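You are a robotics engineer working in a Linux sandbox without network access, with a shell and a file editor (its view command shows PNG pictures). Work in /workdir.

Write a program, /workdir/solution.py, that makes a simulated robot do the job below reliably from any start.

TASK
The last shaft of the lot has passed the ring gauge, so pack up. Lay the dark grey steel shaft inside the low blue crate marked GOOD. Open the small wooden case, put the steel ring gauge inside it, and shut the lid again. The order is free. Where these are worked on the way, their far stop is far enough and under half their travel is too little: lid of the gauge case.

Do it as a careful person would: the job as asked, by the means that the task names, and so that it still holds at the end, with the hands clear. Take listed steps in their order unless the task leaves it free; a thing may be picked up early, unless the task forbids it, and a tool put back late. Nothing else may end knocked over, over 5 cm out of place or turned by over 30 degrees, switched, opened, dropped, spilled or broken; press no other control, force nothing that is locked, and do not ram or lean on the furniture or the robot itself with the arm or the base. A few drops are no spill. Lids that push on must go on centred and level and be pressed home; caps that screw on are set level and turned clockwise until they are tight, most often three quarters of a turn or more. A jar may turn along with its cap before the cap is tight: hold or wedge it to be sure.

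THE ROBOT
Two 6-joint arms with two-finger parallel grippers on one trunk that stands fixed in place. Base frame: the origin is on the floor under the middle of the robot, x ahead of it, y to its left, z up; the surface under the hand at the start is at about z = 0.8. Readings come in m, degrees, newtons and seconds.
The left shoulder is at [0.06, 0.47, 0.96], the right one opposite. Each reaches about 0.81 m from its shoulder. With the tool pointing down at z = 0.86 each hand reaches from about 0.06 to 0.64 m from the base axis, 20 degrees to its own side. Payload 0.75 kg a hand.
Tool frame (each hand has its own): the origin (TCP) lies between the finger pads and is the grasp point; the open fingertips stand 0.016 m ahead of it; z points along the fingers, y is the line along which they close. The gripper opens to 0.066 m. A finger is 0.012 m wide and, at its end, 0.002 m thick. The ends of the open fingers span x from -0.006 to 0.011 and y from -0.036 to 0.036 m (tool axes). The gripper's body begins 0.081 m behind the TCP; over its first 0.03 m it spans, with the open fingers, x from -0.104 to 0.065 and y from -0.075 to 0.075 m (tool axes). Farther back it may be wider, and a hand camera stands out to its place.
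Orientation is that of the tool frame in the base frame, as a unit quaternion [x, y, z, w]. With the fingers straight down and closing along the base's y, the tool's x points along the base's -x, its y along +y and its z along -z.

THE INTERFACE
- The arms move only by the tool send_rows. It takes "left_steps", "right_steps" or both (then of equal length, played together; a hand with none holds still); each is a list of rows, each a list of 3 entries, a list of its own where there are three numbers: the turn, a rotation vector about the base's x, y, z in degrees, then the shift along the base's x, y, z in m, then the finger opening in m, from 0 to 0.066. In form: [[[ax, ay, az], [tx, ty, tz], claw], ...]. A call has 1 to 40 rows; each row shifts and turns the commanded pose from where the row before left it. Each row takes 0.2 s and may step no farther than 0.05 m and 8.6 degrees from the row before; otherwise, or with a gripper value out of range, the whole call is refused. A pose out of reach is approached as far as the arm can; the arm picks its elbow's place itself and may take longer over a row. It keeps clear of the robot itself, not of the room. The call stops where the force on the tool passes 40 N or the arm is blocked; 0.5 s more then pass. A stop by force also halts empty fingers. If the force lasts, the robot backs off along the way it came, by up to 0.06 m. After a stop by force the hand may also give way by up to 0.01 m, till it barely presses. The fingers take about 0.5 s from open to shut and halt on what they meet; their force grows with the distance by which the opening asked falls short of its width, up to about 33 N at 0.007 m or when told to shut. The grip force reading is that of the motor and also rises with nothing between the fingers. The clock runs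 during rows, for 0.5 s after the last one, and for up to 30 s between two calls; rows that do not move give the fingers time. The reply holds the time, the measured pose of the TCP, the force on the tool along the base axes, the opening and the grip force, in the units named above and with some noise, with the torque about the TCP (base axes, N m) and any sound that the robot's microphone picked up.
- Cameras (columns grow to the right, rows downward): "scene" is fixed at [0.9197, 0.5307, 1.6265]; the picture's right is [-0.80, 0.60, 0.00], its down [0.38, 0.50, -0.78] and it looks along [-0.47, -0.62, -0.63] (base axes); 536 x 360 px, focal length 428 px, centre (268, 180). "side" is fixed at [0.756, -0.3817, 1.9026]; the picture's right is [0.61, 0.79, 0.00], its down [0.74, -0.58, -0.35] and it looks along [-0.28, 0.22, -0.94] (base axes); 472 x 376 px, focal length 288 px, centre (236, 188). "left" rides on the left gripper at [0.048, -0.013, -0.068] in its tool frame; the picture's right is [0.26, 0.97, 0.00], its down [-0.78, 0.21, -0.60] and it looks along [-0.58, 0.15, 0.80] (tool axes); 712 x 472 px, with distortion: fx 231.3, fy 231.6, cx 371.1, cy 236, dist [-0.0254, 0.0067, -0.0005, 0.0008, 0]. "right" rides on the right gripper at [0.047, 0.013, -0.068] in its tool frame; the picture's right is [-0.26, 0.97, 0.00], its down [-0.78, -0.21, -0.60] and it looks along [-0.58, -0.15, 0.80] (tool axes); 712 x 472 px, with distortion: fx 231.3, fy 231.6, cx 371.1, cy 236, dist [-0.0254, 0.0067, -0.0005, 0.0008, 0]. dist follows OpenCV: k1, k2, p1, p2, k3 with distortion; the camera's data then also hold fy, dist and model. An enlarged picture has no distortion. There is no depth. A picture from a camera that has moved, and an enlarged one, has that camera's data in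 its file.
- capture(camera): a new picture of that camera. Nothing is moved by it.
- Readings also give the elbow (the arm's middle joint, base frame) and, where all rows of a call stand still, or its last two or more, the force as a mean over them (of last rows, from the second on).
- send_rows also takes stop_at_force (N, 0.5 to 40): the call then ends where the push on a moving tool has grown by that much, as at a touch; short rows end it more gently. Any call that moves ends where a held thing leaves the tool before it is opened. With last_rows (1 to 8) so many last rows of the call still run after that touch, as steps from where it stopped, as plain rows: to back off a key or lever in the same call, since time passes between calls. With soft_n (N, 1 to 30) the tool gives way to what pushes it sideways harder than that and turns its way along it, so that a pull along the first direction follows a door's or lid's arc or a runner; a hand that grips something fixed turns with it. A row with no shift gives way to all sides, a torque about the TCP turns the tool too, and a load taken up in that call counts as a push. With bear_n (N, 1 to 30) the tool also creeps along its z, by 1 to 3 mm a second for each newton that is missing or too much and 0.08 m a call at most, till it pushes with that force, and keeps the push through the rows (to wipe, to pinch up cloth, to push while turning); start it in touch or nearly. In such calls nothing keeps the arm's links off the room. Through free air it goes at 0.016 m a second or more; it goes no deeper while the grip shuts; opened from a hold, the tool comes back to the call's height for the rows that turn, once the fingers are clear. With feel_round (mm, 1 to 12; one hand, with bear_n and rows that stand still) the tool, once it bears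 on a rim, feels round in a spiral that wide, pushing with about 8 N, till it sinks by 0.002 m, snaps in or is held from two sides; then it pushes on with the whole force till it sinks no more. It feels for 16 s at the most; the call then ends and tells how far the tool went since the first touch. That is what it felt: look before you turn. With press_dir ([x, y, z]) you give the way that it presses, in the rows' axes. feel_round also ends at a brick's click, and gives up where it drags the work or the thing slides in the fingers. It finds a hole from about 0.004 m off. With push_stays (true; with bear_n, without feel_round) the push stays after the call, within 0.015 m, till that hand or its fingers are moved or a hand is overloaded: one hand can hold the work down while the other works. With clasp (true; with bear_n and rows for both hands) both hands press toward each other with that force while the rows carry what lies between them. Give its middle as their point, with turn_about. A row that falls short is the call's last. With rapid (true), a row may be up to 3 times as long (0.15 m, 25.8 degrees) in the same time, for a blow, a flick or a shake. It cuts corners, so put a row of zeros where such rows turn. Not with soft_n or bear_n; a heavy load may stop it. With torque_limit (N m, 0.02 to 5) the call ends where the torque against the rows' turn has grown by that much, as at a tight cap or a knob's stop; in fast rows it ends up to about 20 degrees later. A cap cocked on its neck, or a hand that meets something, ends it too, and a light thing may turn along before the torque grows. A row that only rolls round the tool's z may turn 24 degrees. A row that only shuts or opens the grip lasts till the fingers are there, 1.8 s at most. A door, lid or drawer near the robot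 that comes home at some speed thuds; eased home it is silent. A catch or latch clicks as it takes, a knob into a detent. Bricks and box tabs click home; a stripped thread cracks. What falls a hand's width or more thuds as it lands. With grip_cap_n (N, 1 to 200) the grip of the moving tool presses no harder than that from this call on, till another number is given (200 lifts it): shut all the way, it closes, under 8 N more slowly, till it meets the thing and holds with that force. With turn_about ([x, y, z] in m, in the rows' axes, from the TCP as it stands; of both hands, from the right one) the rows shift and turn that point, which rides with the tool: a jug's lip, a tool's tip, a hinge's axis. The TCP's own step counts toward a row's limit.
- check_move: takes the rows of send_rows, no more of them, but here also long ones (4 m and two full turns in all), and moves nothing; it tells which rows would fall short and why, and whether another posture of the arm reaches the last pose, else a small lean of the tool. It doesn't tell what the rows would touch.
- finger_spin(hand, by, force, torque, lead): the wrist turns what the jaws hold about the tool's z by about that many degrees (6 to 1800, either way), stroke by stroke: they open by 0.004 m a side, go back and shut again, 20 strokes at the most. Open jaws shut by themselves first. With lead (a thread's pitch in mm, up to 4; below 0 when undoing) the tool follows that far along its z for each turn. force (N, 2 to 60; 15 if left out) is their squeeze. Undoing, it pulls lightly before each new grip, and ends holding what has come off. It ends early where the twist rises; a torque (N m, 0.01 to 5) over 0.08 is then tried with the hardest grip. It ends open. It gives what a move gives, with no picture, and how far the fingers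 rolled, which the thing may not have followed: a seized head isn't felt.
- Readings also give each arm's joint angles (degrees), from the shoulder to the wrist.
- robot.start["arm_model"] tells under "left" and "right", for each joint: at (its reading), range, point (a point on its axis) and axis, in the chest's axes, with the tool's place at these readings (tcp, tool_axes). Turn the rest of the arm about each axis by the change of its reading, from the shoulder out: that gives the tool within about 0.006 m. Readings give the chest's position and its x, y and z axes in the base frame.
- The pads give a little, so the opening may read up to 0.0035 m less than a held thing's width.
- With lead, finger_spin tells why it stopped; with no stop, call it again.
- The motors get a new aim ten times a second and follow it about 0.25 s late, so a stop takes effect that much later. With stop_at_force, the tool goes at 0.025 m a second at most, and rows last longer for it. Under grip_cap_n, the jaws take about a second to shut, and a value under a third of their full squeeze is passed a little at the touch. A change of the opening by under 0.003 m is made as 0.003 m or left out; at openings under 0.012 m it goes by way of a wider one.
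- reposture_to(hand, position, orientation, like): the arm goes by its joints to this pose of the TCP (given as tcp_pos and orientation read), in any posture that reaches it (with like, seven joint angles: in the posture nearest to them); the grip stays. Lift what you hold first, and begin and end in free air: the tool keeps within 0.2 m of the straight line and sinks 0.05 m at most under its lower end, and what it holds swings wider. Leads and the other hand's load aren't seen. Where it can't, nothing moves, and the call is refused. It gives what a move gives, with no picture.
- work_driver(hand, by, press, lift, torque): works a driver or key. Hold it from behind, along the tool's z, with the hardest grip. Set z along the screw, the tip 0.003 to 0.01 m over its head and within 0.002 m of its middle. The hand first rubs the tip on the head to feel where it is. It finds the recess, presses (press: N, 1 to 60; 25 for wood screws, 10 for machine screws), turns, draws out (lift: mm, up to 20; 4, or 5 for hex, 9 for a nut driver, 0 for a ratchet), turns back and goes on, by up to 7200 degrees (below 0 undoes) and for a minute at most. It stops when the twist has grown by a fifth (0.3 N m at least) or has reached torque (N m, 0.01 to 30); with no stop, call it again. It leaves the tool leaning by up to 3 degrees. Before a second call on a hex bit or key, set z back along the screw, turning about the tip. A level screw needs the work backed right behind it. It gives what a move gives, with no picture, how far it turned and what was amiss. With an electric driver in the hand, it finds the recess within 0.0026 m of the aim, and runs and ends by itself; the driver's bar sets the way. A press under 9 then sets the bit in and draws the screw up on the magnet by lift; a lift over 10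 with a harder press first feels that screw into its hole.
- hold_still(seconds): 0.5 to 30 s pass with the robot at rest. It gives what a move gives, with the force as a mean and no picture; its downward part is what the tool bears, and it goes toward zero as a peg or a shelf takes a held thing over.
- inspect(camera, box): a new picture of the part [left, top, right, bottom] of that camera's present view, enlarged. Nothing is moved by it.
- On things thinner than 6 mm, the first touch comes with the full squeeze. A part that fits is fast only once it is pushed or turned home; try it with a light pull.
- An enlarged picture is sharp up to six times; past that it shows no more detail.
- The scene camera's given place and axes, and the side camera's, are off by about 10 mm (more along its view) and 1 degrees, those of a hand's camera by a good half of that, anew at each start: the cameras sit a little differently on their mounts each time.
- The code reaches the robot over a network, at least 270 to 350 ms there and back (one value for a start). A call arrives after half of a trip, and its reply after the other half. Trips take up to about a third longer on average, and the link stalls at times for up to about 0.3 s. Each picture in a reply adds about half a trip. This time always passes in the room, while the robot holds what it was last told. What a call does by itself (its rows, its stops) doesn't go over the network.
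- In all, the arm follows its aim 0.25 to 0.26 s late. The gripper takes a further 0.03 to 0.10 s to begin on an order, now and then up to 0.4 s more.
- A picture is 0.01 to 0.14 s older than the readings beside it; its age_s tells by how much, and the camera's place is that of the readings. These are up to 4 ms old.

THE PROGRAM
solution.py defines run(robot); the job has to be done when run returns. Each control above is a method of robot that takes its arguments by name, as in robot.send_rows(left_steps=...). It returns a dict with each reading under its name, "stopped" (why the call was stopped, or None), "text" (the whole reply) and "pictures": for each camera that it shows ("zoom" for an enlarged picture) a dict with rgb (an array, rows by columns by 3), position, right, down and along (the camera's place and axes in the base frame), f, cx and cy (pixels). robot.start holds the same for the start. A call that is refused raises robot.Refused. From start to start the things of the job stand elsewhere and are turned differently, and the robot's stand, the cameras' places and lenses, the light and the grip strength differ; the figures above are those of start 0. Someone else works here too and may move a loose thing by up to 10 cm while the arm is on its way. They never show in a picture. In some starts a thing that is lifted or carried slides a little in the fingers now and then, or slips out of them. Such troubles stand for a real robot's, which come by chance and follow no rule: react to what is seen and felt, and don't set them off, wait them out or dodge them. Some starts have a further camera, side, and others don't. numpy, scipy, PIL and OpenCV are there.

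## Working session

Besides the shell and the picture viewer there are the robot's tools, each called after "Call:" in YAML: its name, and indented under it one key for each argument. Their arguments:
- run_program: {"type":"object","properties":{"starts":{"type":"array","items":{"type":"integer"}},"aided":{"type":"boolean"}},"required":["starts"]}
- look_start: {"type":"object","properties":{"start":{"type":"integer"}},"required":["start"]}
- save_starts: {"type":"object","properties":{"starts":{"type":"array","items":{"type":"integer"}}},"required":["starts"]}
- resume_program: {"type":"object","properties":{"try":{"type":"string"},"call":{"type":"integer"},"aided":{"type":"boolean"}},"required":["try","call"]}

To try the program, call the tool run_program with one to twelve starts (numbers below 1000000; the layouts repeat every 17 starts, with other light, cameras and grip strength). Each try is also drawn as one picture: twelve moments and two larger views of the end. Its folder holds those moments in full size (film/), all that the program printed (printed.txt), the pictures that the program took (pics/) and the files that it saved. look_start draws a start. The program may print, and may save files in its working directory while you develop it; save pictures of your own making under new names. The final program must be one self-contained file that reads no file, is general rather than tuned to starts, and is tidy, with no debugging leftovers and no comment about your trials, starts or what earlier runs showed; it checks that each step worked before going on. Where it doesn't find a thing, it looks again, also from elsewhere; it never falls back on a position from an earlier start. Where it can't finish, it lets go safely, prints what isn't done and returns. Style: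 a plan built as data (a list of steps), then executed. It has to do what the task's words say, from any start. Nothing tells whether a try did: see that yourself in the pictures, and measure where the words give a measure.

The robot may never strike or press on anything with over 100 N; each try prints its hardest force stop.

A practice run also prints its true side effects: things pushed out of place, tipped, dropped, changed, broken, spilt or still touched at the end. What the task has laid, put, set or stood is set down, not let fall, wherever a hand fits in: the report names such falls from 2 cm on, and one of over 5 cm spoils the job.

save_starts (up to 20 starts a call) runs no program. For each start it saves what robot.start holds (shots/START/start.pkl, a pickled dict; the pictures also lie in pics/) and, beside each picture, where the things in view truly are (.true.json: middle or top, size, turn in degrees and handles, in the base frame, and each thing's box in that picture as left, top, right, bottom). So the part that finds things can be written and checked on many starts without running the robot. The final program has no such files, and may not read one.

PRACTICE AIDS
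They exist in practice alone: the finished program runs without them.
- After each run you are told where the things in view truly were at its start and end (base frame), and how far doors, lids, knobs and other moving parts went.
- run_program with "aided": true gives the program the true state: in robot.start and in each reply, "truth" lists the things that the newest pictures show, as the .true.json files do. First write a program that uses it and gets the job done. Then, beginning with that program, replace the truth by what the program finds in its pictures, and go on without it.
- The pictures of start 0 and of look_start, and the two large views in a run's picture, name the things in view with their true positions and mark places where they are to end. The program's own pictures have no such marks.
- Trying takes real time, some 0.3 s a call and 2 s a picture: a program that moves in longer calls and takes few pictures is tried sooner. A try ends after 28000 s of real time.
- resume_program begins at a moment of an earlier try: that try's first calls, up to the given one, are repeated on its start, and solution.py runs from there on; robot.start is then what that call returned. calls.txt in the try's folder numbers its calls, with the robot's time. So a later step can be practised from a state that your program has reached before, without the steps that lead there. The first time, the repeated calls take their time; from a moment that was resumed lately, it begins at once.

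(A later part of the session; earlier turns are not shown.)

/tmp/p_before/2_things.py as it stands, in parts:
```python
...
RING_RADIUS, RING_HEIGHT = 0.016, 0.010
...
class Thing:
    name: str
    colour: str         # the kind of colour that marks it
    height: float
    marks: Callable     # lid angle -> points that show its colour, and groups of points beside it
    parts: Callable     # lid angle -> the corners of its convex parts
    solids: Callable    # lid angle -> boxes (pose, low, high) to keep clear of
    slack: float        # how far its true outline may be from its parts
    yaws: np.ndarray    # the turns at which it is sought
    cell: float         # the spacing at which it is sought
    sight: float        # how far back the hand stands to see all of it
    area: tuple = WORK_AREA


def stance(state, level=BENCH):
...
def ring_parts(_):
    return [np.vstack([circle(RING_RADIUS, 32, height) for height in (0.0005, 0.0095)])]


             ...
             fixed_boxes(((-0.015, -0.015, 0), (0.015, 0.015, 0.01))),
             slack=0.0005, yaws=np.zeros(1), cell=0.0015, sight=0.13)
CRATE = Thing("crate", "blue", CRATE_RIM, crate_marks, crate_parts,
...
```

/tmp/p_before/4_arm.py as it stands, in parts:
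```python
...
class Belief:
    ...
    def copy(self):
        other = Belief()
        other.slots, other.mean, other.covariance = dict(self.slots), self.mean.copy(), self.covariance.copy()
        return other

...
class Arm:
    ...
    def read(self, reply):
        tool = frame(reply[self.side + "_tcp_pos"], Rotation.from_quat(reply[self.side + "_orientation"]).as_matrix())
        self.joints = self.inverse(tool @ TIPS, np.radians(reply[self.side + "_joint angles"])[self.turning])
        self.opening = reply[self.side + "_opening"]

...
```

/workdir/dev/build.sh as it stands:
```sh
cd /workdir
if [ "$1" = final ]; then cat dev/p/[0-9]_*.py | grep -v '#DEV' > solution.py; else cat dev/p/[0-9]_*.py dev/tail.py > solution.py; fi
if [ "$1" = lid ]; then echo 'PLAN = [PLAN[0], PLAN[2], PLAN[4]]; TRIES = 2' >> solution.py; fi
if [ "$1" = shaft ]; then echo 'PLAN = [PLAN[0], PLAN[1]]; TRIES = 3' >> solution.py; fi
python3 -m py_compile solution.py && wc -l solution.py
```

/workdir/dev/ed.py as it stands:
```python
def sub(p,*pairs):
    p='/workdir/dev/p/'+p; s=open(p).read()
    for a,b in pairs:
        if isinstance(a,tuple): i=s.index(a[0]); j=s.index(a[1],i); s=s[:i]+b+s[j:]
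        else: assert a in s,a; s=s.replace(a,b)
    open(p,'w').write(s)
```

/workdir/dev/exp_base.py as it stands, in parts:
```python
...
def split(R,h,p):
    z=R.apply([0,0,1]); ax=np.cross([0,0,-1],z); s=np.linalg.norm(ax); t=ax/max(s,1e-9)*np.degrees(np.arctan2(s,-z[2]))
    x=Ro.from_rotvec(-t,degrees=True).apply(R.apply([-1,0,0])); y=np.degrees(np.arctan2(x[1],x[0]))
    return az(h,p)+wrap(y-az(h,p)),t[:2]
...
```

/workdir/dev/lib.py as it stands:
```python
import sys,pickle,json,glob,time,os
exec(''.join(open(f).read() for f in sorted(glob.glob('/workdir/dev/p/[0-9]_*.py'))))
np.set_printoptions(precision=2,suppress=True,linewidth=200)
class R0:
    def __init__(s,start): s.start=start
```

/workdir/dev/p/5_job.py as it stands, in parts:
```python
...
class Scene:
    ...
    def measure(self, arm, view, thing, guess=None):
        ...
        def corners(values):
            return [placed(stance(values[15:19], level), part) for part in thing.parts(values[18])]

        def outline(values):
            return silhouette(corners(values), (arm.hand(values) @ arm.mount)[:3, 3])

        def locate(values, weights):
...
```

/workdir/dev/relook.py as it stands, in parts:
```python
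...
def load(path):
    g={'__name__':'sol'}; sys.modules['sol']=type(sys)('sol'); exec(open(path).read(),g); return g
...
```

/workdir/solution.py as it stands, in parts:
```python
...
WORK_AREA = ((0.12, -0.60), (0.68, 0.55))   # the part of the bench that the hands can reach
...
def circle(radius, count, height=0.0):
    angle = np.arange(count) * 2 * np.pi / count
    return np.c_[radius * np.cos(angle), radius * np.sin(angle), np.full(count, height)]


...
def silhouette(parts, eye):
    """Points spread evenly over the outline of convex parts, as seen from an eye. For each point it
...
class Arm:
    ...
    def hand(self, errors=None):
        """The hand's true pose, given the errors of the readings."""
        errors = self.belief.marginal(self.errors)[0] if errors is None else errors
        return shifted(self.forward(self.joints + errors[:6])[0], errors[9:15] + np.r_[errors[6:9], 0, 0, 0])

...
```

```bash
cd /workdir; sed -n 261,510p dev/p/5_job.py; cat dev/tail.py
```

```text
        self.destination = None     # of the thing that is being carried

    # -------- moving

    def cross(self, arm, goal, within):
        """Go up, across and down, as low as clears everything."""
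        start, obstacles = arm.aim(), self.scene.obstacles(without=arm.load)
        points = np.vstack([gripper_points(arm.claw)] + ([arm.load_points] if arm.load else []))
        for height in max(start[2], goal[2]) + np.arange(0, 0.25, 0.015):
            above = [lifted(aim, height - aim[2]) for aim in (start, goal)]
            if clearance(carried(arm.way(*above), points), obstacles).min() > 0.022:
                break
        arm.move(*above, goal, within=within)

    def park(self, arm):
        if not arm.parked:
            self.cross(arm, np.array([0.33, 0.9 * arm.shoulder[1], BENCH + 0.2, 0, 0, arm.pitch if arm.load else 0]), 0.03)
            arm.parked = True

    def travel(self, arm, goal, within=0.006):
        for other in self.arms:
            if other is not arm:
                self.park(other)
        self.cross(arm, goal, within)

    def lower(self, arm, aim, level):
        """Go down gently till the hand or its load touches the surface at this level."""
        aim = lifted(aim, max(level - carried(aim, gripper_points(arm.opening))[:, 2].min(), 0))
        arm.move(lifted(aim, 0.014), within=(0.004, 0.004, 0.012))
        for depth in (0.004, 0.008, 0.012):
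            stopped = arm.follow([lifted(aim, -depth)], stop_at_force=15)
            height = arm.aim()[2] - aim[2]
            if height < 0.007 and (stopped or height > 0.0025 - depth):
                return
        if height > 0.007:
            raise Trouble(f"the {arm.side} hand did not get down")

    # -------- seeing

    def fixed_views(self):
        for arm in self.arms:
            self.park(arm)
        pictures = [self.robot.capture(camera=name)["pictures"][name]
                    for name in ("scene", "side") if name in self.robot.start["pictures"]]
        return [View(picture, camera_pose(picture)) for picture in pictures]

    def spots(self, thing):
        """Where to seek a thing: where it was, where the fixed cameras see it, then all over."""
        if thing in self.scene:
            yield self.scene[thing]
        yield from self.scene.survey(self.fixed_views(), thing)[:2]
        yield from grid(*(np.arange(low + 0.16, high, 0.2) for low, high in zip(*thing.area)), [0], [LID_SHUT])

    def find(self, thing, arm=None):
        for spot in self.spots(thing):
            looker = arm or min(self.arms, key=lambda arm: np.linalg.norm(arm.shoulder[:2] - spot[:2]))
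            outlook = choose_outlook(self.scene, looker, thing, spot)
            if outlook is not None:
                self.travel(looker, outlook, 0.02)
                if not looker.load and looker.claw < OPEN:
                    looker.grip(OPEN)
                if self.scene.look(looker, thing, spot, in_doubt=True):
                    return
        raise Missing(f"the {thing.name} was not found")

    def close_in(self, arm, thing, stations):
        """Go from aim to aim in a thing's frame, and measure the thing anew at each."""
        for k, station in enumerate(stations):
            state = self.scene[thing]
            if k == 0:
                self.travel(arm, aims_on(state, station))
            else:
                arm.move(aims_on(state, station))
            if not self.scene.look(arm, thing, state):
                self.scene.doubt(arm, thing)
                raise Trouble(f"the {thing.name} is not where it was")
            moved = difference(stance(self.scene[thing]), stance(state))
            if np.linalg.norm(moved[:3]) > 0.025 or abs(moved[5]) > 12 * DEG:
                raise Trouble(f"the {thing.name} has been moved")

    # -------- handling

    def pick(self, arm, thing, pitch):
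        cost, aim = choose_grasp(self.scene, arm, thing, pitch)
        print("grasp %.1f" % cost, np.degrees(aim[3:]))  #DEV
        if cost == np.inf:
            raise Trouble(f"the {thing.name} is out of reach")
        arm.grip(HOLDS[thing].gape)
        self.close_in(arm, thing, [backed(aim, 0.05), backed(aim, 0.02)])
        state = self.scene[thing]
        level = self.scene.level(thing, state)
        self.lower(arm, aims_on(state, aim), level)
        arm.grip(0)
        if not HOLDS[thing].width[0] < arm.opening < HOLDS[thing].width[1]:
            self.scene.doubt(arm, thing)
            raise Trouble(f"the fingers missed the {thing.name}")
        arm.load, arm.pitch = thing, pitch
        arm.load_points = local(arm.hand(), placed(stance(state, level), box_edges(*thing.solids(0)[0][1:])))
        arm.move(lifted(arm.aim(), 0.03), within=0.02)

    def put(self, arm, holder):
        thing = arm.load
        if holder and (arm, holder) not in self.scene.seen:
            self.find(holder, arm)
        cost, aim = choose_berth(self.scene, arm, thing, holder, arm.pitch)
        print("berth %.1f" % cost, aim[:3] * 1000, np.degrees(aim[3:]))  #DEV
        if cost == np.inf:
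            raise Trouble(f"there is no place within reach for the {thing.name}")
        if holder:
            self.close_in(arm, holder, [lifted(aim, 0.045) if holder is CASE else aim + (-0.16, 0, 0.1, 0, 0, 0)])
        there = aims_on(self.scene[holder], aim)
        self.travel(arm, lifted(there, 0.03), 0.015)
        self.lower(arm, there, self.scene.level(thing, there))
        self.let_go(arm)

    def let_go(self, arm):
        """Open the fingers, note where their load is, and draw the hand back."""
        thing, arm.load = arm.load, None
        if thing:
            self.scene.expect(thing, np.r_[arm.aim()[[0, 1, 3]], 0])
        arm.grip(HOLDS[thing].release if thing else max(arm.claw, min(arm.opening + 0.02, OPEN)))
        arm.move(lifted(arm.aim(), 0.05), within=0.02)

    # -------- the steps and their checks

    def get_ready(self):
        for arm in self.arms:
            self.park(arm)
            arm.calibrate()
        views = self.fixed_views()
        for thing in THINGS:
            for state in self.scene.survey(views, thing)[:1]:
                self.scene.expect(thing, state)
        self.find(CRATE)

    def is_ready(self):
        return any(thing is CRATE for _, thing in self.scene.seen)

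    def transfer(self, thing, holder):
        arm = next((arm for arm in self.arms if arm.load is thing), None)
        if arm is None:
            arm, pitch, self.destination = choose_route(self.scene, self.arms, thing, holder)
            for part in (self.destination, thing):
                if part and (arm, part) not in self.scene.seen:
                    self.find(part, arm)
            if STAND in self.scene and np.linalg.norm(self.scene[STAND][:2] - self.scene[thing][:2]) < 0.22:
                self.scene.look(arm, STAND, self.scene[STAND])
            self.pick(arm, thing, pitch)
        self.put(arm, self.destination)

    def is_inside(self, thing, holder):
        if any(arm.load is thing for arm in self.arms):
            return False
        self.find(thing)
        return self.scene.holder_at(self.scene[thing]) is holder

    def swing_lid(self, goal):
        arm, path = choose_swing(self.scene, self.arms, max(goal, 2 * DEG))
        if (arm, CASE) not in self.scene.seen:
            self.find(CASE, arm)
        arm.grip(HOLDS[CASE].gape)
        self.close_in(arm, CASE, [backed(path[0], 0.05), backed(path[0], 0.02)])
        state = self.scene[CASE]
        arm.move(aims_on(state, path[0]), within=0.0015)
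        arm.grip(0, force=5)
        for angle, aim in zip(np.linspace(state[3], goal, len(path))[1:], aims_on(state, path[1:])):
            if not HOLDS[CASE].width[0] < arm.opening < HOLDS[CASE].width[1] or arm.follow([aim]):
                break
            self.scene.expect(CASE, np.r_[state[:3], angle])
        arm.grip(HOLDS[CASE].release)
        arm.move(backed(arm.aim(), 0.04), within=0.02)

    def lid_is(self, goal):
        self.find(CASE)
        return abs(self.scene[CASE][3] - goal) < (3 if goal == LID_SHUT else 12) * DEG

    def withdraw(self):
        for arm in self.arms:
            self.park(arm)

    def hands_are_clear(self):
        return all(arm.parked for arm in self.arms)

    # -------- trouble

    def recover(self, give_up=False):
        """Get each hand that is at work into free air; giving up, it first sets its load down."""
        for arm in self.arms:
            holding = arm.load and arm.opening > HOLDS[arm.load].width[0]
            if holding and give_up:
                self.put(arm, None)
            elif holding:
                arm.move(lifted(arm.aim(), 0.02), within=0.02)
            elif arm.load or not arm.parked:
                self.let_go(arm)


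@dataclass(frozen=True)
class Step:
    words: str
    act: Callable           # does it
    is_done: Callable       # looks whether it is done
    arguments: tuple = ()
    needs: str = None       # the step without which it makes no sense


PLAN = [
    Step("look over the bench", Job.get_ready, Job.is_ready),
    Step("lay the shaft in the crate", Job.transfer, Job.is_inside, (SHAFT, CRATE), needs="look over the bench"),
    Step("open the case", Job.swing_lid, Job.lid_is, (LID_OPEN,)),
    Step("put the ring gauge in the case", Job.transfer, Job.is_inside, (RING, CASE), needs="open the case"),
    Step("shut the case", Job.swing_lid, Job.lid_is, (LID_SHUT,), needs="open the case"),
    Step("draw the hands back", Job.withdraw, Job.hands_are_clear),
]
TRIES = 7


def execute(job, step):
    """Work at a step till it is seen to be done; tells whether it is."""
    troubles = (Trouble, job.robot.Refused)
    for tries_left in range(TRIES, -1, -1):
        try:
            if step.is_done(job, *step.arguments):
                return True
            if tries_left:
                step.act(job, *step.arguments)
        except troubles as trouble:
            print(f"{step.words}: {trouble}")
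            with suppress(*troubles):
                job.recover()
            if isinstance(trouble, Missing):
                break
    with suppress(*troubles):
        job.recover(give_up=True)
    return False


def run(robot):
    job, undone = Job(robot), []
    for step in PLAN:
        print("STEP", step.words)  #DEV
        if step.needs in undone or not execute(job, step):
            undone.append(step.words)
    print("Not done: " + "; ".join(undone) if undone else "All is packed up.")


# ================= development only
import sys, pickle, os, traceback, time
np.set_printoptions(precision=1, suppress=True, linewidth=200)
TRUTH = {}; REC = None
NAMES = {"shaft": "dark steel shaft", "ring gauge": "10 mm GO ring gauge", "case": "wooden gauge case", "crate": "crate for good shafts"}
class Rec:
    def __init__(s, r):
        s.r, s.start, s.Refused, s.log, s.n, s.last = r, r.start, r.Refused, [], 0, r.start
        s.note(r.start)
    def note(s, rep):
        done = set()
        for t in rep.get("truth", []):
            old = TRUTH.setdefault(t["name"], {})
            if t["name"] in NAMES.values() and t["name"] not in done:
                done.add(t["name"]); b = np.array(t.get("centre") or t.get("top")); n = t["name"][-10:]
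                side = next((k for k in ("left", "right") if k + "_tcp_pos" in rep and rep[k + "_opening"] < 0.033 and rep[k + "_grasp_force"] > 15 and "c" not in t["name"] and np.linalg.norm(b - rep[k + "_tcp_pos"]) < 0.06), None)
                if side:
                    rel = Rotation.from_quat(rep[side + "_orientation"]).inv().apply(b - rep[side + "_tcp_pos"]) * 1000
                    if old.get("rel") is None or np.linalg.norm(rel - old["rel"]) > 3: print("   INHAND", n, rel, "at", b * 1000, t.get("foot_top_z"), "t", rep.get("time_s")); old["rel"] = rel
                    old["pos"] = b
                elif "time_s" in rep:
                    if old.get("pos") is not None and np.linalg.norm((b - old["pos"])[:2 if "crate" in t["name"] else 3]) > 0.004: print("   MOVED", n, old["pos"] * 1000, "->", b * 1000, "yaw", old.get("yaw"), t.get("yaw"), "t", rep.get("time_s")); old["pos"] = b
                    old.setdefault("pos", b); old["rel"] = None
            old.update(t)
    def __getattr__(s, name):
        def call(**kw):
            rep = getattr(s.r, name)(**kw); s.note(rep); s.log.append((name, kw, rep))
            if name != "capture":
                s.last = rep
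                for l in rep["text"].split("\n"):
                    if "short" in l or "sound" in l: print("   !", l[:200])
            else: s.n += 1
            return rep
        return call
_follow, _measure, _grip, _run, _search, _cal, _send = Arm.follow, Scene.measure, Arm.grip, run, search, Arm.calibrate, Arm.send
def lidtruth(s):
    t = TRUTH.get(NAMES["case"])
    return "case %s %s lid %s" % (np.array(t["centre"]) * 1000, t["yaw"], TRUTH.get("lid of the gauge case", {}).get("now")) if t and 0.024 < s.opening < 0.0295 and not s.load and s.claw == 0 else ""
def fa(a): return "[%.0f %.0f %.0f | %.0f %.0f %.0f]" % (*(a[:3] * 1000), *np.degrees(a[3:]))
def follow(s, aims, **kw):
    try: return _follow(s, aims, **kw)
    finally:
        e = s.aim() - aims[-1]; e[3:] = wrapped(e[3:]); L = REC.last
        print("  t%.0f" % L["time_s"], "c%d" % len(REC.log), s.side[0], "->", fa(aims[-1]), "e", e[:3] * 1000, "F", np.round(L[s.side + "_contact_force"]).astype(int), "op %.1f" % (s.opening * 1000), "G" if kw else "", lidtruth(s), "STOP " + L["stopped"][:90] if L["stopped"] else "")
def grip(s, *a, **kw):
    r = _grip(s, *a, **kw); L = REC.last
    print("  grip", s.side[0], a, "op %.1f" % (s.opening * 1000), "gf", L[s.side + "_grasp_force"], "F", np.round(L[s.side + "_contact_force"]).astype(int), fa(s.aim()), "STOP " + L["stopped"][:90] if L["stopped"] else ""); return r
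def calibrate(s):
    r = _cal(s); print("  mount", s.side, r); return r
def search(view, thing, *a, **kw):
    r = _search(view, thing, *a, **kw); print("  search", thing.name, "%.2f" % r[0], np.round(r[1][:2] * 1000), "%.0f %.0f" % tuple(np.degrees(r[1][2:4]))); return r
def describe(b, thing):
    out = "at %s yaw %.1f" % (b[:2] * 1000, np.degrees(b[2])) + (" lid %.1f" % np.degrees(b[3]) if thing is CASE else "")
    t = TRUTH.get(NAMES.get(thing.name))
    if t:
        out += " off %s" % ((b[:2] - (t.get("centre") or t["top"])[:2]) * 1000)
        if thing is not RING: out += " %.1f" % np.degrees(wrapped(b[2] - np.radians(t["yaw"] - (0 if thing is SHAFT else 90)), 2 * np.pi if thing is CASE else np.pi))
        if thing is CASE: out += " truelid %s" % TRUTH.get("lid of the gauge case", {}).get("now")
    return out
COUNT = {}
def measure(s, arm, view, thing, guess=None, *a, **kw):
    r = _measure(s, arm, view, thing, guess, *a, **kw); o = s.report["outline"]; n = REC.n
    COUNT[n] = k = COUNT.get(n, 0) + 1
    im = cv2.resize(view.lens["rgb"][..., ::-1], None, fx=2, fy=2, interpolation=cv2.INTER_CUBIC)
    for u, v in o: cv2.circle(im, (int(round(2 * u + .5)), int(round(2 * v + .5))), 2, (255, 0, 255), -1)
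    os.makedirs("ov", exist_ok=True); cv2.imwrite("ov/%02d_%d_%s.jpg" % (n, k, thing.name[:4]), im, [1, 80])
    print("M#%d_%d" % (n, k), arm.side[0], thing.name[:5], "stay" if guess is None else "free", "%.2f" % r[0], describe(r[1][thing], thing), "dz %.1f" % (1000 * (arm.hand(r[1].marginal(arm.errors)[0])[2, 3] - arm.hand()[2, 3])))
    return r
Arm.follow, Scene.measure, Arm.grip, Arm.calibrate = follow, measure, grip, calibrate
def run(robot):
    global REC
    class Tee:
        def __init__(s): s.f, s.o = open("out.txt", "w"), sys.stdout
        def write(s, x):
            s.f.write(x)
            if x.startswith(tuple(p.words + ":" for p in PLAN) + ("Not done",)): s.o.write(x + "\n")
        def flush(s): s.f.flush()
    sys.stdout = t = Tee(); REC = Rec(robot); t0 = time.process_time()
    try: _run(REC)
    except Exception: print(traceback.format_exc()); t.o.write("EXCEPTION\n")
    finally:
        print("cpu %.0f" % (time.process_time() - t0)); t.flush(); sys.stdout = t.o; pickle.dump((robot.start, REC.log), open("log.pkl", "wb"))
```

```bash
cd /workdir; ls runs | tail -50; cat dev/relook.py; cat dev/crop.py; cat dev/ev.py; grep -h "ring " runs/019_start109/out.txt
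```

```text
002_start0
004_start0
004_start10
004_start4
004_start7
005_start4
006_start13
007_start0
008_start0
009_start0
010_start0
011_start0
012_start0
013_start0
014_start1
014_start2
014_start3
014_start5
015_start1
015_start10
015_start13
015_start14
015_start6
015_start8
016_start1
016_start10
016_start2
016_start6
017_start12
017_start13
017_start30
018_start47
018_start64
018_start81
018_start98
019_start106
019_start109
019_start111
019_start113
019_start114
019_start117
019_start118
019_start81
# relook.py [-v] [-t thing] rundirs : runs the logged looks through the current dev build (overlays in /tmp/rl/<run>/ov)
import sys,os,shutil,pickle,io,contextlib,numpy as np
sys.path.insert(0,'/workdir/dev'); from replay import Fake, End
def load(path):
    g={'__name__':'sol'}; sys.modules['sol']=type(sys)('sol'); exec(open(path).read(),g); return g
def events(d):
    f=d+'/events.pkl'
    if os.path.exists(f): return pickle.load(open(f,'rb'))
    g=load(d+'/solution.py'); S,A=g['Scene'],g['Arm']; ev=[]; fake=Fake(d); look,expect,cal=S.look,S.expect,A.calibrate
    def l(s,arm,thing,spot,in_doubt=False):
        ev.append(('look',arm.side,fake.k,arm.opening,arm.load and arm.load.name,arm.load_points,thing.name,np.array(spot),in_doubt,(arm,thing) in s.seen)); return look(s,arm,thing,spot,in_doubt)
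    def e(s,thing,state,belief=None):
        if belief is None: ev.append(('expect',thing.name,np.array(state)))
        return expect(s,thing,state,belief)
    def c(s): ev.append(('cal',s.side,fake.k,s.joints,s.opening)); return cal(s)
    S.look,S.expect,A.calibrate=l,e,c
    os.makedirs('/tmp/ev',exist_ok=True); os.chdir('/tmp/ev'); g['run'](fake); pickle.dump(ev,open(f,'wb')); return ev
args=sys.argv[1:]; verbose='-v' in args; only=args[args.index('-t')+1] if '-t' in args else None
for d in [os.path.abspath(a) for a in args if os.path.isdir(a)]:
    ev=events(d); w='/tmp/rl/'+os.path.basename(d); shutil.rmtree(w,ignore_errors=True); os.makedirs(w); os.chdir(w)
    g=load('/workdir/solution.py'); fake=Fake(d); rec=g['REC']=g['Rec'](fake); job=g['Job'](rec); T={t.name:t for t in g['THINGS']}; arms={a.side:a for a in job.arms}
    print('==',os.path.basename(d))
    def seek(k,arm):
        for c,kw,r in fake.log[fake.k:k]:
            rec.note(r)
            if c!='capture': arm.read(r)
        last=next(r for c,kw,r in fake.log[k-1::-1] if c!='capture'); arm.read(last)
        fake.k=k; rec.n=sum(c=='capture' for c,_,_ in fake.log[:k])
    for e in ev:
        buf=io.StringIO()
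        with contextlib.redirect_stdout(buf):
            if e[0]=='expect': job.scene.expect(T[e[1]],e[2]); continue
            arm=arms[e[1]]
            if e[2]>=len(fake.log): break
            seek(e[2],arm)
            if e[0]=='cal': arm.calibrate(); continue
            if "-q" in args and rec.n>9: break
            arm.load,arm.load_points=T.get(e[4]),e[5]; thing=T[e[6]]
            if not e[9]: job.scene.seen.discard((arm,thing))
            z=arm.hand()[2,3]; ok=job.scene.look(arm,thing,e[7],e[8])
        if only and not thing.name.startswith(only): continue
        lines=[l for l in buf.getvalue().split('\n') if l.startswith('M#') or (verbose and 'search' in l)]
        if verbose: print('\n'.join(' '.join(l.split()) for l in lines))
        else: print('#%d'%rec.n,arm.side[0],thing.name[:5],'ok' if ok else 'NO',' '.join(l.split()[3][0]+l.split()[4][1:] if l.split()[4][0]=='0' else l.split()[3][0]+'1' for l in [l.replace('ring  ','ring ').replace('dial  ','dial ') for l in lines]),' '.join(g['describe'](job.scene[thing],thing).split('yaw')[1].split()[1:]) if ok else '')
# crop.py out cols half files... : crops round the overlay's magenta points
import sys,cv2,numpy as np
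out,cols,half=sys.argv[1],int(sys.argv[2]),int(sys.argv[3]); ims=[]
for f in sys.argv[4:]:
    im=cv2.imread(f); m=(im[...,0]>200)&(im[...,2]>200)&(im[...,1]<70); ys,xs=np.nonzero(m); x,y=int(np.median(xs)),int(np.median(ys))
    c=cv2.copyMakeBorder(im,half,half,half,half,0)[y:y+2*half,x:x+2*half].copy(); c=cv2.resize(c,(400,400)); cv2.putText(c,'/'.join(f.split('/')[-3::2])[4:-4],(3,14),0,.5,(0,0,255)); ims.append(c)
while len(ims)%cols: ims.append(ims[0]*0)
cv2.imwrite(out,np.vstack([np.hstack(ims[i:i+cols]) for i in range(0,len(ims),cols)]))
import sys; sys.path.insert(0,'/workdir/dev'); exec(open('/workdir/dev/lib.py').read())
ims=[]
for spec in sys.argv[2:]:
    d,n=spec.split(':'); st,log=pickle.load(open('/workdir/runs/'+d+'/log.pkl','rb'))
    caps=[r for c,k,r in log if c=='capture']; p=list(caps[int(n)-1]['pictures'].values())[0]
    v=View(p,camera_pose(p)); e=v.evidence(sys.argv[1])
    ims.append(np.hstack([p['rgb'][...,::-1],np.repeat((e*255).astype(np.uint8)[...,None],3,2)]))
    if sys.argv[1]=='blue': print([v.rgb[y,x].astype(int).tolist() for x,y in ((620,100),(615,110),(590,150),(596,110),(570,100),(450,250),(560,135))])
cv2.imwrite('/workdir/dev/a.png',np.vstack(ims))
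  search ring gauge 0.98 [400. -10.] 0 0
  search ring gauge 0.99 [399. -30.] 0 0
STEP put the ring gauge in the case
M#15_1 r ring  free 1.00 at [414.3 -17.9] yaw -0.0 off [-1.7  4.1] dz 1.4
  search ring gauge 1.00 [416. -18.] 0 0
M#15_2 r ring  free 1.00 at [415.4 -18. ] yaw -0.0 off [-0.6  4. ] dz 1.4
M#18_1 r ring  stay 0.75 at [411.2 -18.5] yaw -0.0 off [-4.8  3.5] dz 3.0
M#18_2 r ring  free 0.82 at [418.8  -9.7] yaw -0.0 off [ 2.8 12.3] dz 10.2
  search ring gauge 0.98 [409. -20.] 0 0
M#18_3 r ring  free 0.82 at [418.6  -9.7] yaw -0.0 off [ 2.6 12.3] dz 10.2
M#19_1 r ring  stay 0.79 at [420.4  -8.9] yaw -0.0 off [ 4.4 13.1] dz -1.5
M#19_2 r ring  free 0.79 at [421.6  -8.8] yaw -0.0 off [ 5.6 13.2] dz -1.7
  search ring gauge 0.80 [417. -13.] 0 0
M#19_3 r ring  free 0.80 at [421.6  -9. ] yaw 0.0 off [ 5.6 13. ] dz -1.7
   INHAND ring gauge [15.8 -0.8 10.9] at [417. -25. 805.] [0.8, 0.81] t 156.3
   MOVED ring gauge [418. -23. 839.] -> [425. -35. 805.] yaw -70.0 154.0 t 159.3
put the ring gauge in the case: the ring gauge slipped out of the fingers
M#20_1 l ring  free 0.00 at [414.8   1.6] yaw 51.6 off [-10.2  36.6] dz -0.0
  search ring gauge 1.00 [418. -34.] 0 0
M#20_2 l ring  free 1.00 at [416.2 -34. ] yaw 0.0 off [-8.8  1. ] dz 0.3
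M#22_1 r ring  stay 0.98 at [419.9 -30.5] yaw 0.0 off [-5.1  4.5] dz -6.8
M#23_1 r ring  stay 1.00 at [418.6 -31.7] yaw 0.0 off [-6.4  3.3] dz -0.9
   INHAND ring gauge [ 3.3 -0.7 14.1] at [426. -35. 805.] [0.8, 0.811] t 202.4
M#25_1 l ring  stay 1.00 at [271.7  83.8] yaw 73.9 off [-8.3  3.8] dz 1.0
   MOVED ring gauge [281.  80. 812.] -> [278.  83. 811.] yaw 178.0 178.0 t 258.3
   MOVED ring gauge [278.  83. 811.] -> [280.  88. 811.] yaw 178.0 178.0 t 259.7
```

```bash
cd /workdir; export OMP_NUM_THREADS=1 OPENBLAS_NUM_THREADS=1; cat dev/lib.py; cat > dev/ringgal.py <<'EOF'
import sys,re,glob,pickle,cv2,numpy as np
items=[]
for d in sorted(glob.glob('/workdir/runs/01[5-9]_*')):
    try: txt=open(d+'/out.txt').read(); st,log=pickle.load(open(d+'/log.pkl','rb'))
    except Exception as e: continue
    caps=[r for c,k,r in log if c=='capture']
    # last ring look before the first ring grip
    last=None
    for l in txt.split('\n'):
        m=re.match(r'M#(\d+)_(\d+) . ring',l)
        if m: last=(int(m[1]),int(m[2]))
        if l.startswith('  grip') and '(0,)' in l and last: break
    if not last: continue
    im=cv2.imread(d+'/ov/%02d_%d_ring.jpg'%last); m=(im[...,0]>200)&(im[...,2]>200)&(im[...,1]<70); ys,xs=np.nonzero(m); x,y=int(np.median(xs)/2),int(np.median(ys)/2)
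    p=list(caps[last[0]-1]['pictures'].values())[0]['rgb']
    items.append((d.split('/')[-1],cv2.copyMakeBorder(p,70,70,70,70,0)[y:y+140,x:x+140].copy()))
pickle.dump(items,open('/tmp/rings.pkl','wb')); print(len(items))
ims=[]
for n,c in items:
    c=cv2.resize(c[...,::-1],(250,250),interpolation=cv2.INTER_CUBIC); cv2.putText(c,n,(3,14),0,.5,(0,0,255)); ims.append(c)
while len(ims)%6: ims.append(ims[0]*0)
cv2.imwrite('/workdir/dev/a.png',np.vstack([np.hstack(ims[i:i+6]) for i in range(0,len(ims),6)]))
EOF
python dev/ringgal.py
```

```text
import sys,pickle,json,glob,time,os
exec(''.join(open(f).read() for f in sorted(glob.glob('/workdir/dev/p/[0-9]_*.py'))))
np.set_printoptions(precision=2,suppress=True,linewidth=200)
class R0:
    def __init__(s,start): s.start=start
13
```

View /workdir/dev/a.png

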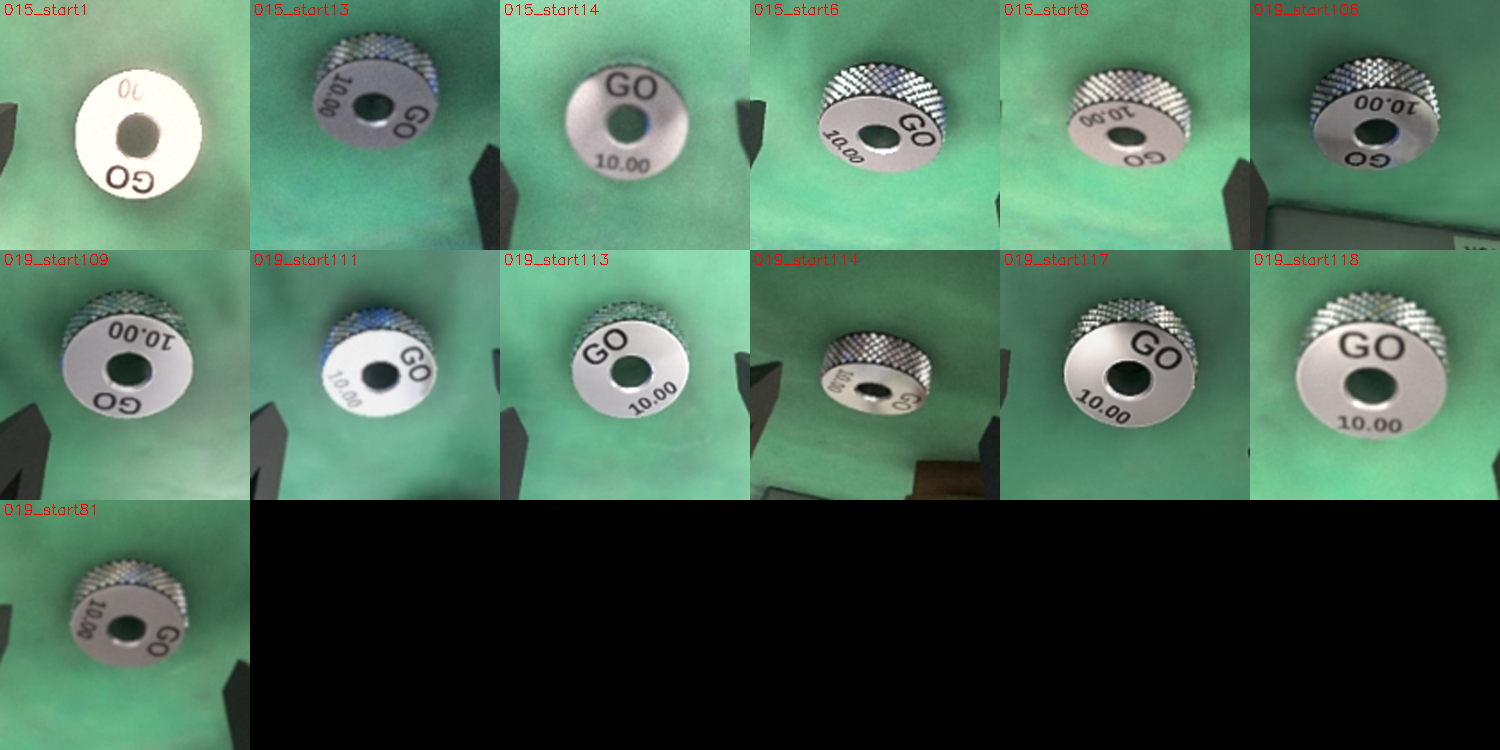

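```bash
cd /workdir; export OMP_NUM_THREADS=1 OPENBLAS_NUM_THREADS=1; bash dev/build.sh; cp solution.py /tmp/sol_before_ring.py
(python dev/relook.py -t ring runs/019_start{106,109,111,113} > /tmp/ring_old_a.txt 2>&1 &
python dev/relook.py -t ring runs/019_start{114,117,118,81} > /tmp/ring_old_b.txt 2>&1; wait)
cat > /tmp/e.py <<'EOF'
exec(open('/workdir/dev/ed.py').read())
sub('2_things.py',
("""    area: tuple = WORK_AREA
""","""    area: tuple = WORK_AREA
    skirt: float = -1.0     # below this height it mirrors the bench, so that its outline is of no use
"""),
("circle(RING_RADIUS, 32, height)","circle(RING_RADIUS, 48, height)"),
("cell=0.0015, sight=0.13)","cell=0.0015, sight=0.13, skirt=0.009)"))
sub('5_job.py',
("""            return silhouette(corners(values), (arm.hand(values) @ arm.mount)[:3, 3])
""","""            weights = silhouette(corners(values), (arm.hand(values) @ arm.mount)[:3, 3])
            return weights[:, weights[0] @ np.vstack(corners(values))[:, 2] > level + thing.skirt]
"""))
EOF
python /tmp/e.py; bash dev/build.sh
(python dev/relook.py -t ring runs/019_start{106,109,111,113} > /tmp/ring_new_a.txt 2>&1 &
python dev/relook.py -t ring runs/019_start{114,117,118,81} > /tmp/ring_new_b.txt 2>&1; wait)
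paste <(cat /tmp/ring_old_[ab].txt | awk '{printf "%-55s\n",$0}') <(cat /tmp/ring_new_[ab].txt)
```

```text
1329 solution.py
1331 solution.py
== 019_start106                                        	== 019_start106
#15 r ring  ok f.97 f.97 off [-1.4 4.4]                	#15 r ring  ok f1 f1 off [-1.1 4.7]
#18 r ring  ok s1 off [-3.4 3.5]                       	#18 r ring  ok s1 off [-3.1 3.7]
#19 r ring  ok s1 off [-3.3 3.3]                       	#19 r ring  ok s1 off [-2.8 4. ]
#21 l ring  ok f1 f1 off [-12.7 1.1]                   	#21 l ring  ok f1 f1 off [-12.6 1.3]
put the ring gauge in the case: the ring gauge slipped out of the fingers	== 019_start109
== 019_start109                                        	#15 r ring  ok f1 f1 off [-3. 2.9]
#15 r ring  ok f1 f1 off [-1.7 4.1]                    	#18 r ring  ok s1 off [-5.9 1.9]
#18 r ring  ok s.75 f.82 f.82 off [ 2.8 12.3]          	#19 r ring  ok s1 off [-6. 1.9]
#19 r ring  ok s.79 f.79 f.80 off [ 4.4 13.1]          	#20 l ring  ok f.00 f1 off [-8.5 1.6]
#20 l ring  ok f.00 f1 off [-8.8 1. ]                  	#22 r ring  ok s1 off [-6.1 3.8]
#22 r ring  ok s.98 off [-5.1 4.5]                     	#23 r ring  ok s1 off [-6.2 3.8]
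#23 r ring  ok s1 off [-6.4 3.3]                       	#25 l ring  ok s1 off [-8. 3.8]
#25 l ring  ok s1 off [-8.3 3.8]                       	== 019_start111
== 019_start111                                        	#15 r ring  ok f1 f1 off [-2.8 -1.2]
#15 r ring  ok f1 f1 off [-2.8 -1.4]                   	#16 r ring  ok s1 off [-2.6 -0.8]
#16 r ring  ok s.93 off [-3.1 -0.9]                    	#17 r ring  ok s1 off [-2.7 -0.7]
#17 r ring  ok s.80 f.81 f.81 off [-3.1 -1.1]          	#18 r ring  ok s1 off [-3.1 -1.4]
#18 r ring  ok s1 off [-3.4 -2.1]                      	#19 l ring  ok f1 f1 off [-2.3 -1.7]
#19 l ring  ok f1 f1 off [-2.7 -1.8]                   	#20 l ring  ok s1 off [-1.7 -1.8]
#20 l ring  ok s1 off [-3. -1.2]                       	#21 l ring  ok s1 off [-1.4 -1.8]
#21 l ring  ok s1 off [-2.9 -0.9]                      	#23 l ring  ok s1 off [ 1.4 -3.7]
#23 l ring  ok s1 off [ 0.7 -2.9]                      	== 019_start113
== 019_start113                                        	#15 r ring  ok f1 f1 off [ 0.6 -0.2]
#15 r ring  ok f1 f1 off [ 0.2 -0.7]                   	#16 r ring  ok s1 off [ 0.3 -0.7]
#16 r ring  ok s.90 off [ 0.4 -1.3]                    	#17 r ring  ok s1 off [ 0.1 -0.9]
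#17 r ring  ok s.86 off [ 0.7 -1.4]                    	#18 l ring  ok f1 f1 off [13.7 9.4]
#18 l ring  ok f1 f1 off [13.8 9.3]                    	#19 l ring  ok s1 off [14.2 9.7]
#19 l ring  ok s.94 off [15.1 11.5]                    	#20 l ring  ok s1 off [14.3 9.8]
#20 l ring  ok s.84 f.83 f.80 off [15.5 12.9]          	#22 l ring  ok s1 off [12.2 7.3]
#22 l ring  ok s1 off [12.2 7.7]                       	== 019_start114
== 019_start114                                        	#15 r ring  ok f1 f1 off [7. 5.2]
#15 r ring  ok f1 f1 off [7.6 5.2]                     	#16 l ring  ok f1 f1 off [ 6.4 -3.2]
#16 l ring  ok f1 f1 off [ 6.5 -3.4]                   	#17 l ring  ok s1 off [4.2 0.7]
#17 l ring  ok s1 off [4. 0.6]                         	#18 l ring  ok s1 off [4.7 0.8]
#18 l ring  ok s1 off [4. 0.9]                         	#20 l ring  ok s1 off [ 4.9 -1.1]
#20 l ring  ok s1 off [ 6.5 -1.6]                      	== 019_start117
== 019_start117                                        	#15 r ring  ok f1 f1 off [ 3.1 -1.8]
#15 r ring  ok f1 f1 off [ 2.9 -1.1]                   	#16 l ring  ok f1 f1 off [ 3.3 -3.3]
#16 l ring  ok f1 f1 off [ 3.7 -3.5]                   	#17 l ring  ok s1 off [ 3.4 -3.3]
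#17 l ring  ok s.97 off [ 3.3 -3.3]                    	#18 l ring  ok s1 off [ 3.5 -3.3]
#18 l ring  ok s.99 off [ 4. -2.7]                     	#20 l ring  ok s1 off [-1.2 -2.2]
#20 l ring  ok s1 off [-1.9 -1.2]                      	== 019_start118
== 019_start118                                        	#15 r ring  ok f1 f1 off [-3. 2.9]
#15 r ring  ok f1 f1 off [-2. 4.1]                     	#16 l ring  ok f1 f1 off [-1. 0.1]
#16 l ring  ok f.97 f.97 off [-1. 0.4]                 	#17 l ring  ok s1 off [-1.1 1.2]
#17 l ring  ok s1 off [-1.5 2.1]                       	#18 l ring  ok s1 off [-1.3 1.6]
#18 l ring  ok s1 off [-1.8 2.5]                       	#20 l ring  ok s1 off [-7.2 2.9]
#20 l ring  ok s1 off [-7.7 2.9]                       	== 019_start81
== 019_start81                                         	#15 l ring  ok f1 f1 off [-1.7 -1.2]
#15 l ring  ok f1 f1 off [-0.6 -1.2]                   	#17 l ring  ok s1 off [ 0.4 -1.1]
#17 l ring  ok s1 off [ 0.8 -1. ]                      	#18 l ring  ok s1 off [ 0.6 -1.3]
#18 l ring  ok s1 off [ 1. -1.1]                       	#20 l ring  ok s1 off [ 2.2 -1.8]
#20 l ring  ok s1 off [ 2.4 -2. ]                      	
```

```bash
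cd /workdir; grep -h "grip . (0,)" runs/01[5-9]*/out.txt | awk '{print $5, $7}' | sort -n | uniq -c | awk '{printf "%s x%s gf%s; ", $2,$1,$3}'; echo; cat dev/s.sh; grep -n "M#2[14]" runs/019_start109/out.txt
```

```text
0.0 x1 gf24.6; 0.0 x1 gf25.0; 0.6 x2 gf0.0; 8.8 x1 gf33.3; 8.9 x2 gf32.8; 8.9 x1 gf33.0; 8.9 x1 gf33.1; 9.0 x1 gf30.8; 9.0 x1 gf32.4; 9.0 x1 gf32.6; 9.0 x1 gf32.9; 9.0 x1 gf33.0; 9.0 x1 gf33.1; 9.1 x1 gf28.8; 9.1 x1 gf29.0; 9.1 x1 gf30.8; 9.1 x1 gf32.9; 9.2 x1 gf19.9; 9.2 x1 gf22.2; 9.2 x1 gf22.3; 9.3 x1 gf21.0; 25.8 x1 gf4.9; 27.5 x1 gf5.0; 27.5 x1 gf6.3; 27.5 x1 gf6.6; 27.5 x1 gf7.2; 27.6 x1 gf5.1; 27.6 x1 gf5.9; 27.6 x1 gf6.5; 27.6 x2 gf6.9; 27.7 x1 gf2.7; 27.7 x1 gf3.4; 27.7 x1 gf3.7; 27.7 x2 gf5.7; 27.7 x2 gf5.9; 27.7 x2 gf6.0; 27.7 x4 gf6.3; 27.7 x2 gf6.4; 27.7 x2 gf6.5; 27.7 x2 gf6.6; 27.7 x1 gf6.9; 27.8 x1 gf5.5; 27.8 x1 gf5.7; 27.8 x1 gf6.1; 27.8 x1 gf6.7; 27.8 x1 gf6.8; 27.8 x1 gf6.9; 27.8 x1 gf7.0; 27.8 x1 gf7.1; 27.9 x1 gf3.1; 28.0 x1 gf6.3; 28.1 x1 gf29.0; 30.0 x1 gf29.4; 30.0 x1 gf33.3; 30.4 x1 gf21.1; 30.4 x1 gf22.2; 30.4 x1 gf32.7; 30.4 x2 gf33.2; 30.5 x1 gf33.1; 30.8 x1 gf21.6; 30.8 x1 gf22.0; 30.8 x1 gf32.6; 30.9 x1 gf20.1; 30.9 x1 gf33.1; 31.0 x1 gf29.3; 31.0 x1 gf33.2; 31.2 x1 gf33.1; 
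# s.sh rundirs : key lines of the logs
for d in "$@"; do echo "== $d"; grep -E "^(STEP|route|swing|berth|grasp|cpu|Not|All|Trace|[a-z ]+: )|MOVED|STOP|!|Error" $d/out.txt | grep -v "force on the tool changed" | cut -c1-170 | sed 's/  */ /g; s/^STEP /\n/' | tr '\n' '|' | sed 's/||/\n/g'; echo; done
131:M#21_1 r dial  stay 0.00 at [608.2  21. ] yaw -0.1 dz 0.2
132:M#21_2 r dial  free 1.00 at [620.    7.2] yaw 4.4 dz 0.0
149:M#24_1 r case stay 0.81 at [277.1  87.2] yaw 254.3 lid 108.2 off [-8.9  0.2] 0.3 truelid 105.0 dz -0.0
150:M#24_2 r case free 0.91 at [273.8  82.8] yaw 253.9 lid 101.7 off [-12.2  -4.2] -0.1 truelid 105.0 dz -1.4
152:M#24_3 r case free 0.36 at [260.  119.8] yaw 164.7 lid 101.1 off [-26.   32.8] -89.3 truelid 105.0 dz -1.6
```

```bash
cd /workdir; grep -h "mount" runs/01[4-9]*/out.txt | awk '{printf "%s%.2f ", substr($2,1,1),$3}'; echo; cat dev/t_search.py; ls shots | wc -l
```

```text
l1.00 r1.00 l1.00 r1.00 l1.00 r1.00 l1.00 r1.00 l1.00 r1.00 l0.99 r1.00 l1.00 r0.99 l1.00 r1.00 l1.00 r1.00 l1.00 r1.00 l1.00 r1.00 l0.99 r0.99 l1.00 r1.00 l1.00 r1.00 l1.00 r1.00 l1.00 r1.00 l1.00 r0.99 l1.00 r0.99 l1.00 r0.99 l1.00 r0.99 l1.00 r0.97 l1.00 r1.00 l1.00 r1.00 l1.00 r0.97 l1.00 r1.00 l1.00 r1.00 l1.00 r0.97 l1.00 r0.99 l1.00 r0.99 
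import sys,pickle,json,glob,time
exec(''.join(open(f).read() for f in sorted(glob.glob('/workdir/dev/p/[123]_*.py'))))
np.set_printoptions(precision=1,suppress=True,linewidth=200)
def truth(s):
    T={}
    for f in glob.glob(f'/workdir/shots/{s}/pics/*.true.json'):
        for t in json.load(open(f))['things']: T.setdefault(t['name'],{}).update(t)
    da=T['dial arm']['centre']
    return {SHAFT:T['dark steel shaft']['centre'][:2],RING:T['10 mm GO ring gauge']['centre'][:2],CASE:T['wooden gauge case']['centre'][:2],CRATE:T['crate for good shafts']['top'][:2],STAND:[da[0]+.022,da[1]+.004]}
AREA={CRATE:((0.5,-0.7),(1.0,0.3)),STAND:((0.5,-0.3),(0.8,0.4))}
if __name__=='__main__':
  for s in range(int(sys.argv[1]),int(sys.argv[2])):
    d=pickle.load(open(f'/workdir/shots/{s}/start.pkl','rb'));T=truth(s);o=f'{s:2d}'
    for cam in('scene','side'):
        v=View(d['pictures'][cam],camera_pose(d['pictures'][cam]));o+=' |'
        for th in(SHAFT,RING,CASE,CRATE,STAND):
            sc,st=search(v,th,AREA.get(th,WORK_AREA));e=np.linalg.norm(st[:2]-T[th])*1000
            o+=f' {th.name[:2]} {sc:.2f} {e:3.0f}'+('*' if e>55 else ' ')
    for h in('left','right'):
        p=d['pictures'][h];hand=frame(d[h+'_tcp_pos'],Rotation.from_quat(d[h+'_orientation']).as_matrix())@TIPS
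        nom=np.linalg.inv(hand)@camera_pose(p);m,sh=fit_mount(View(p,camera_pose(p)),nom,d[h+'_opening']);o+=f' {(m-nom)[:3,3]*1000}{sh:.2f}'
    print(o.replace('  ',' '))
34
```

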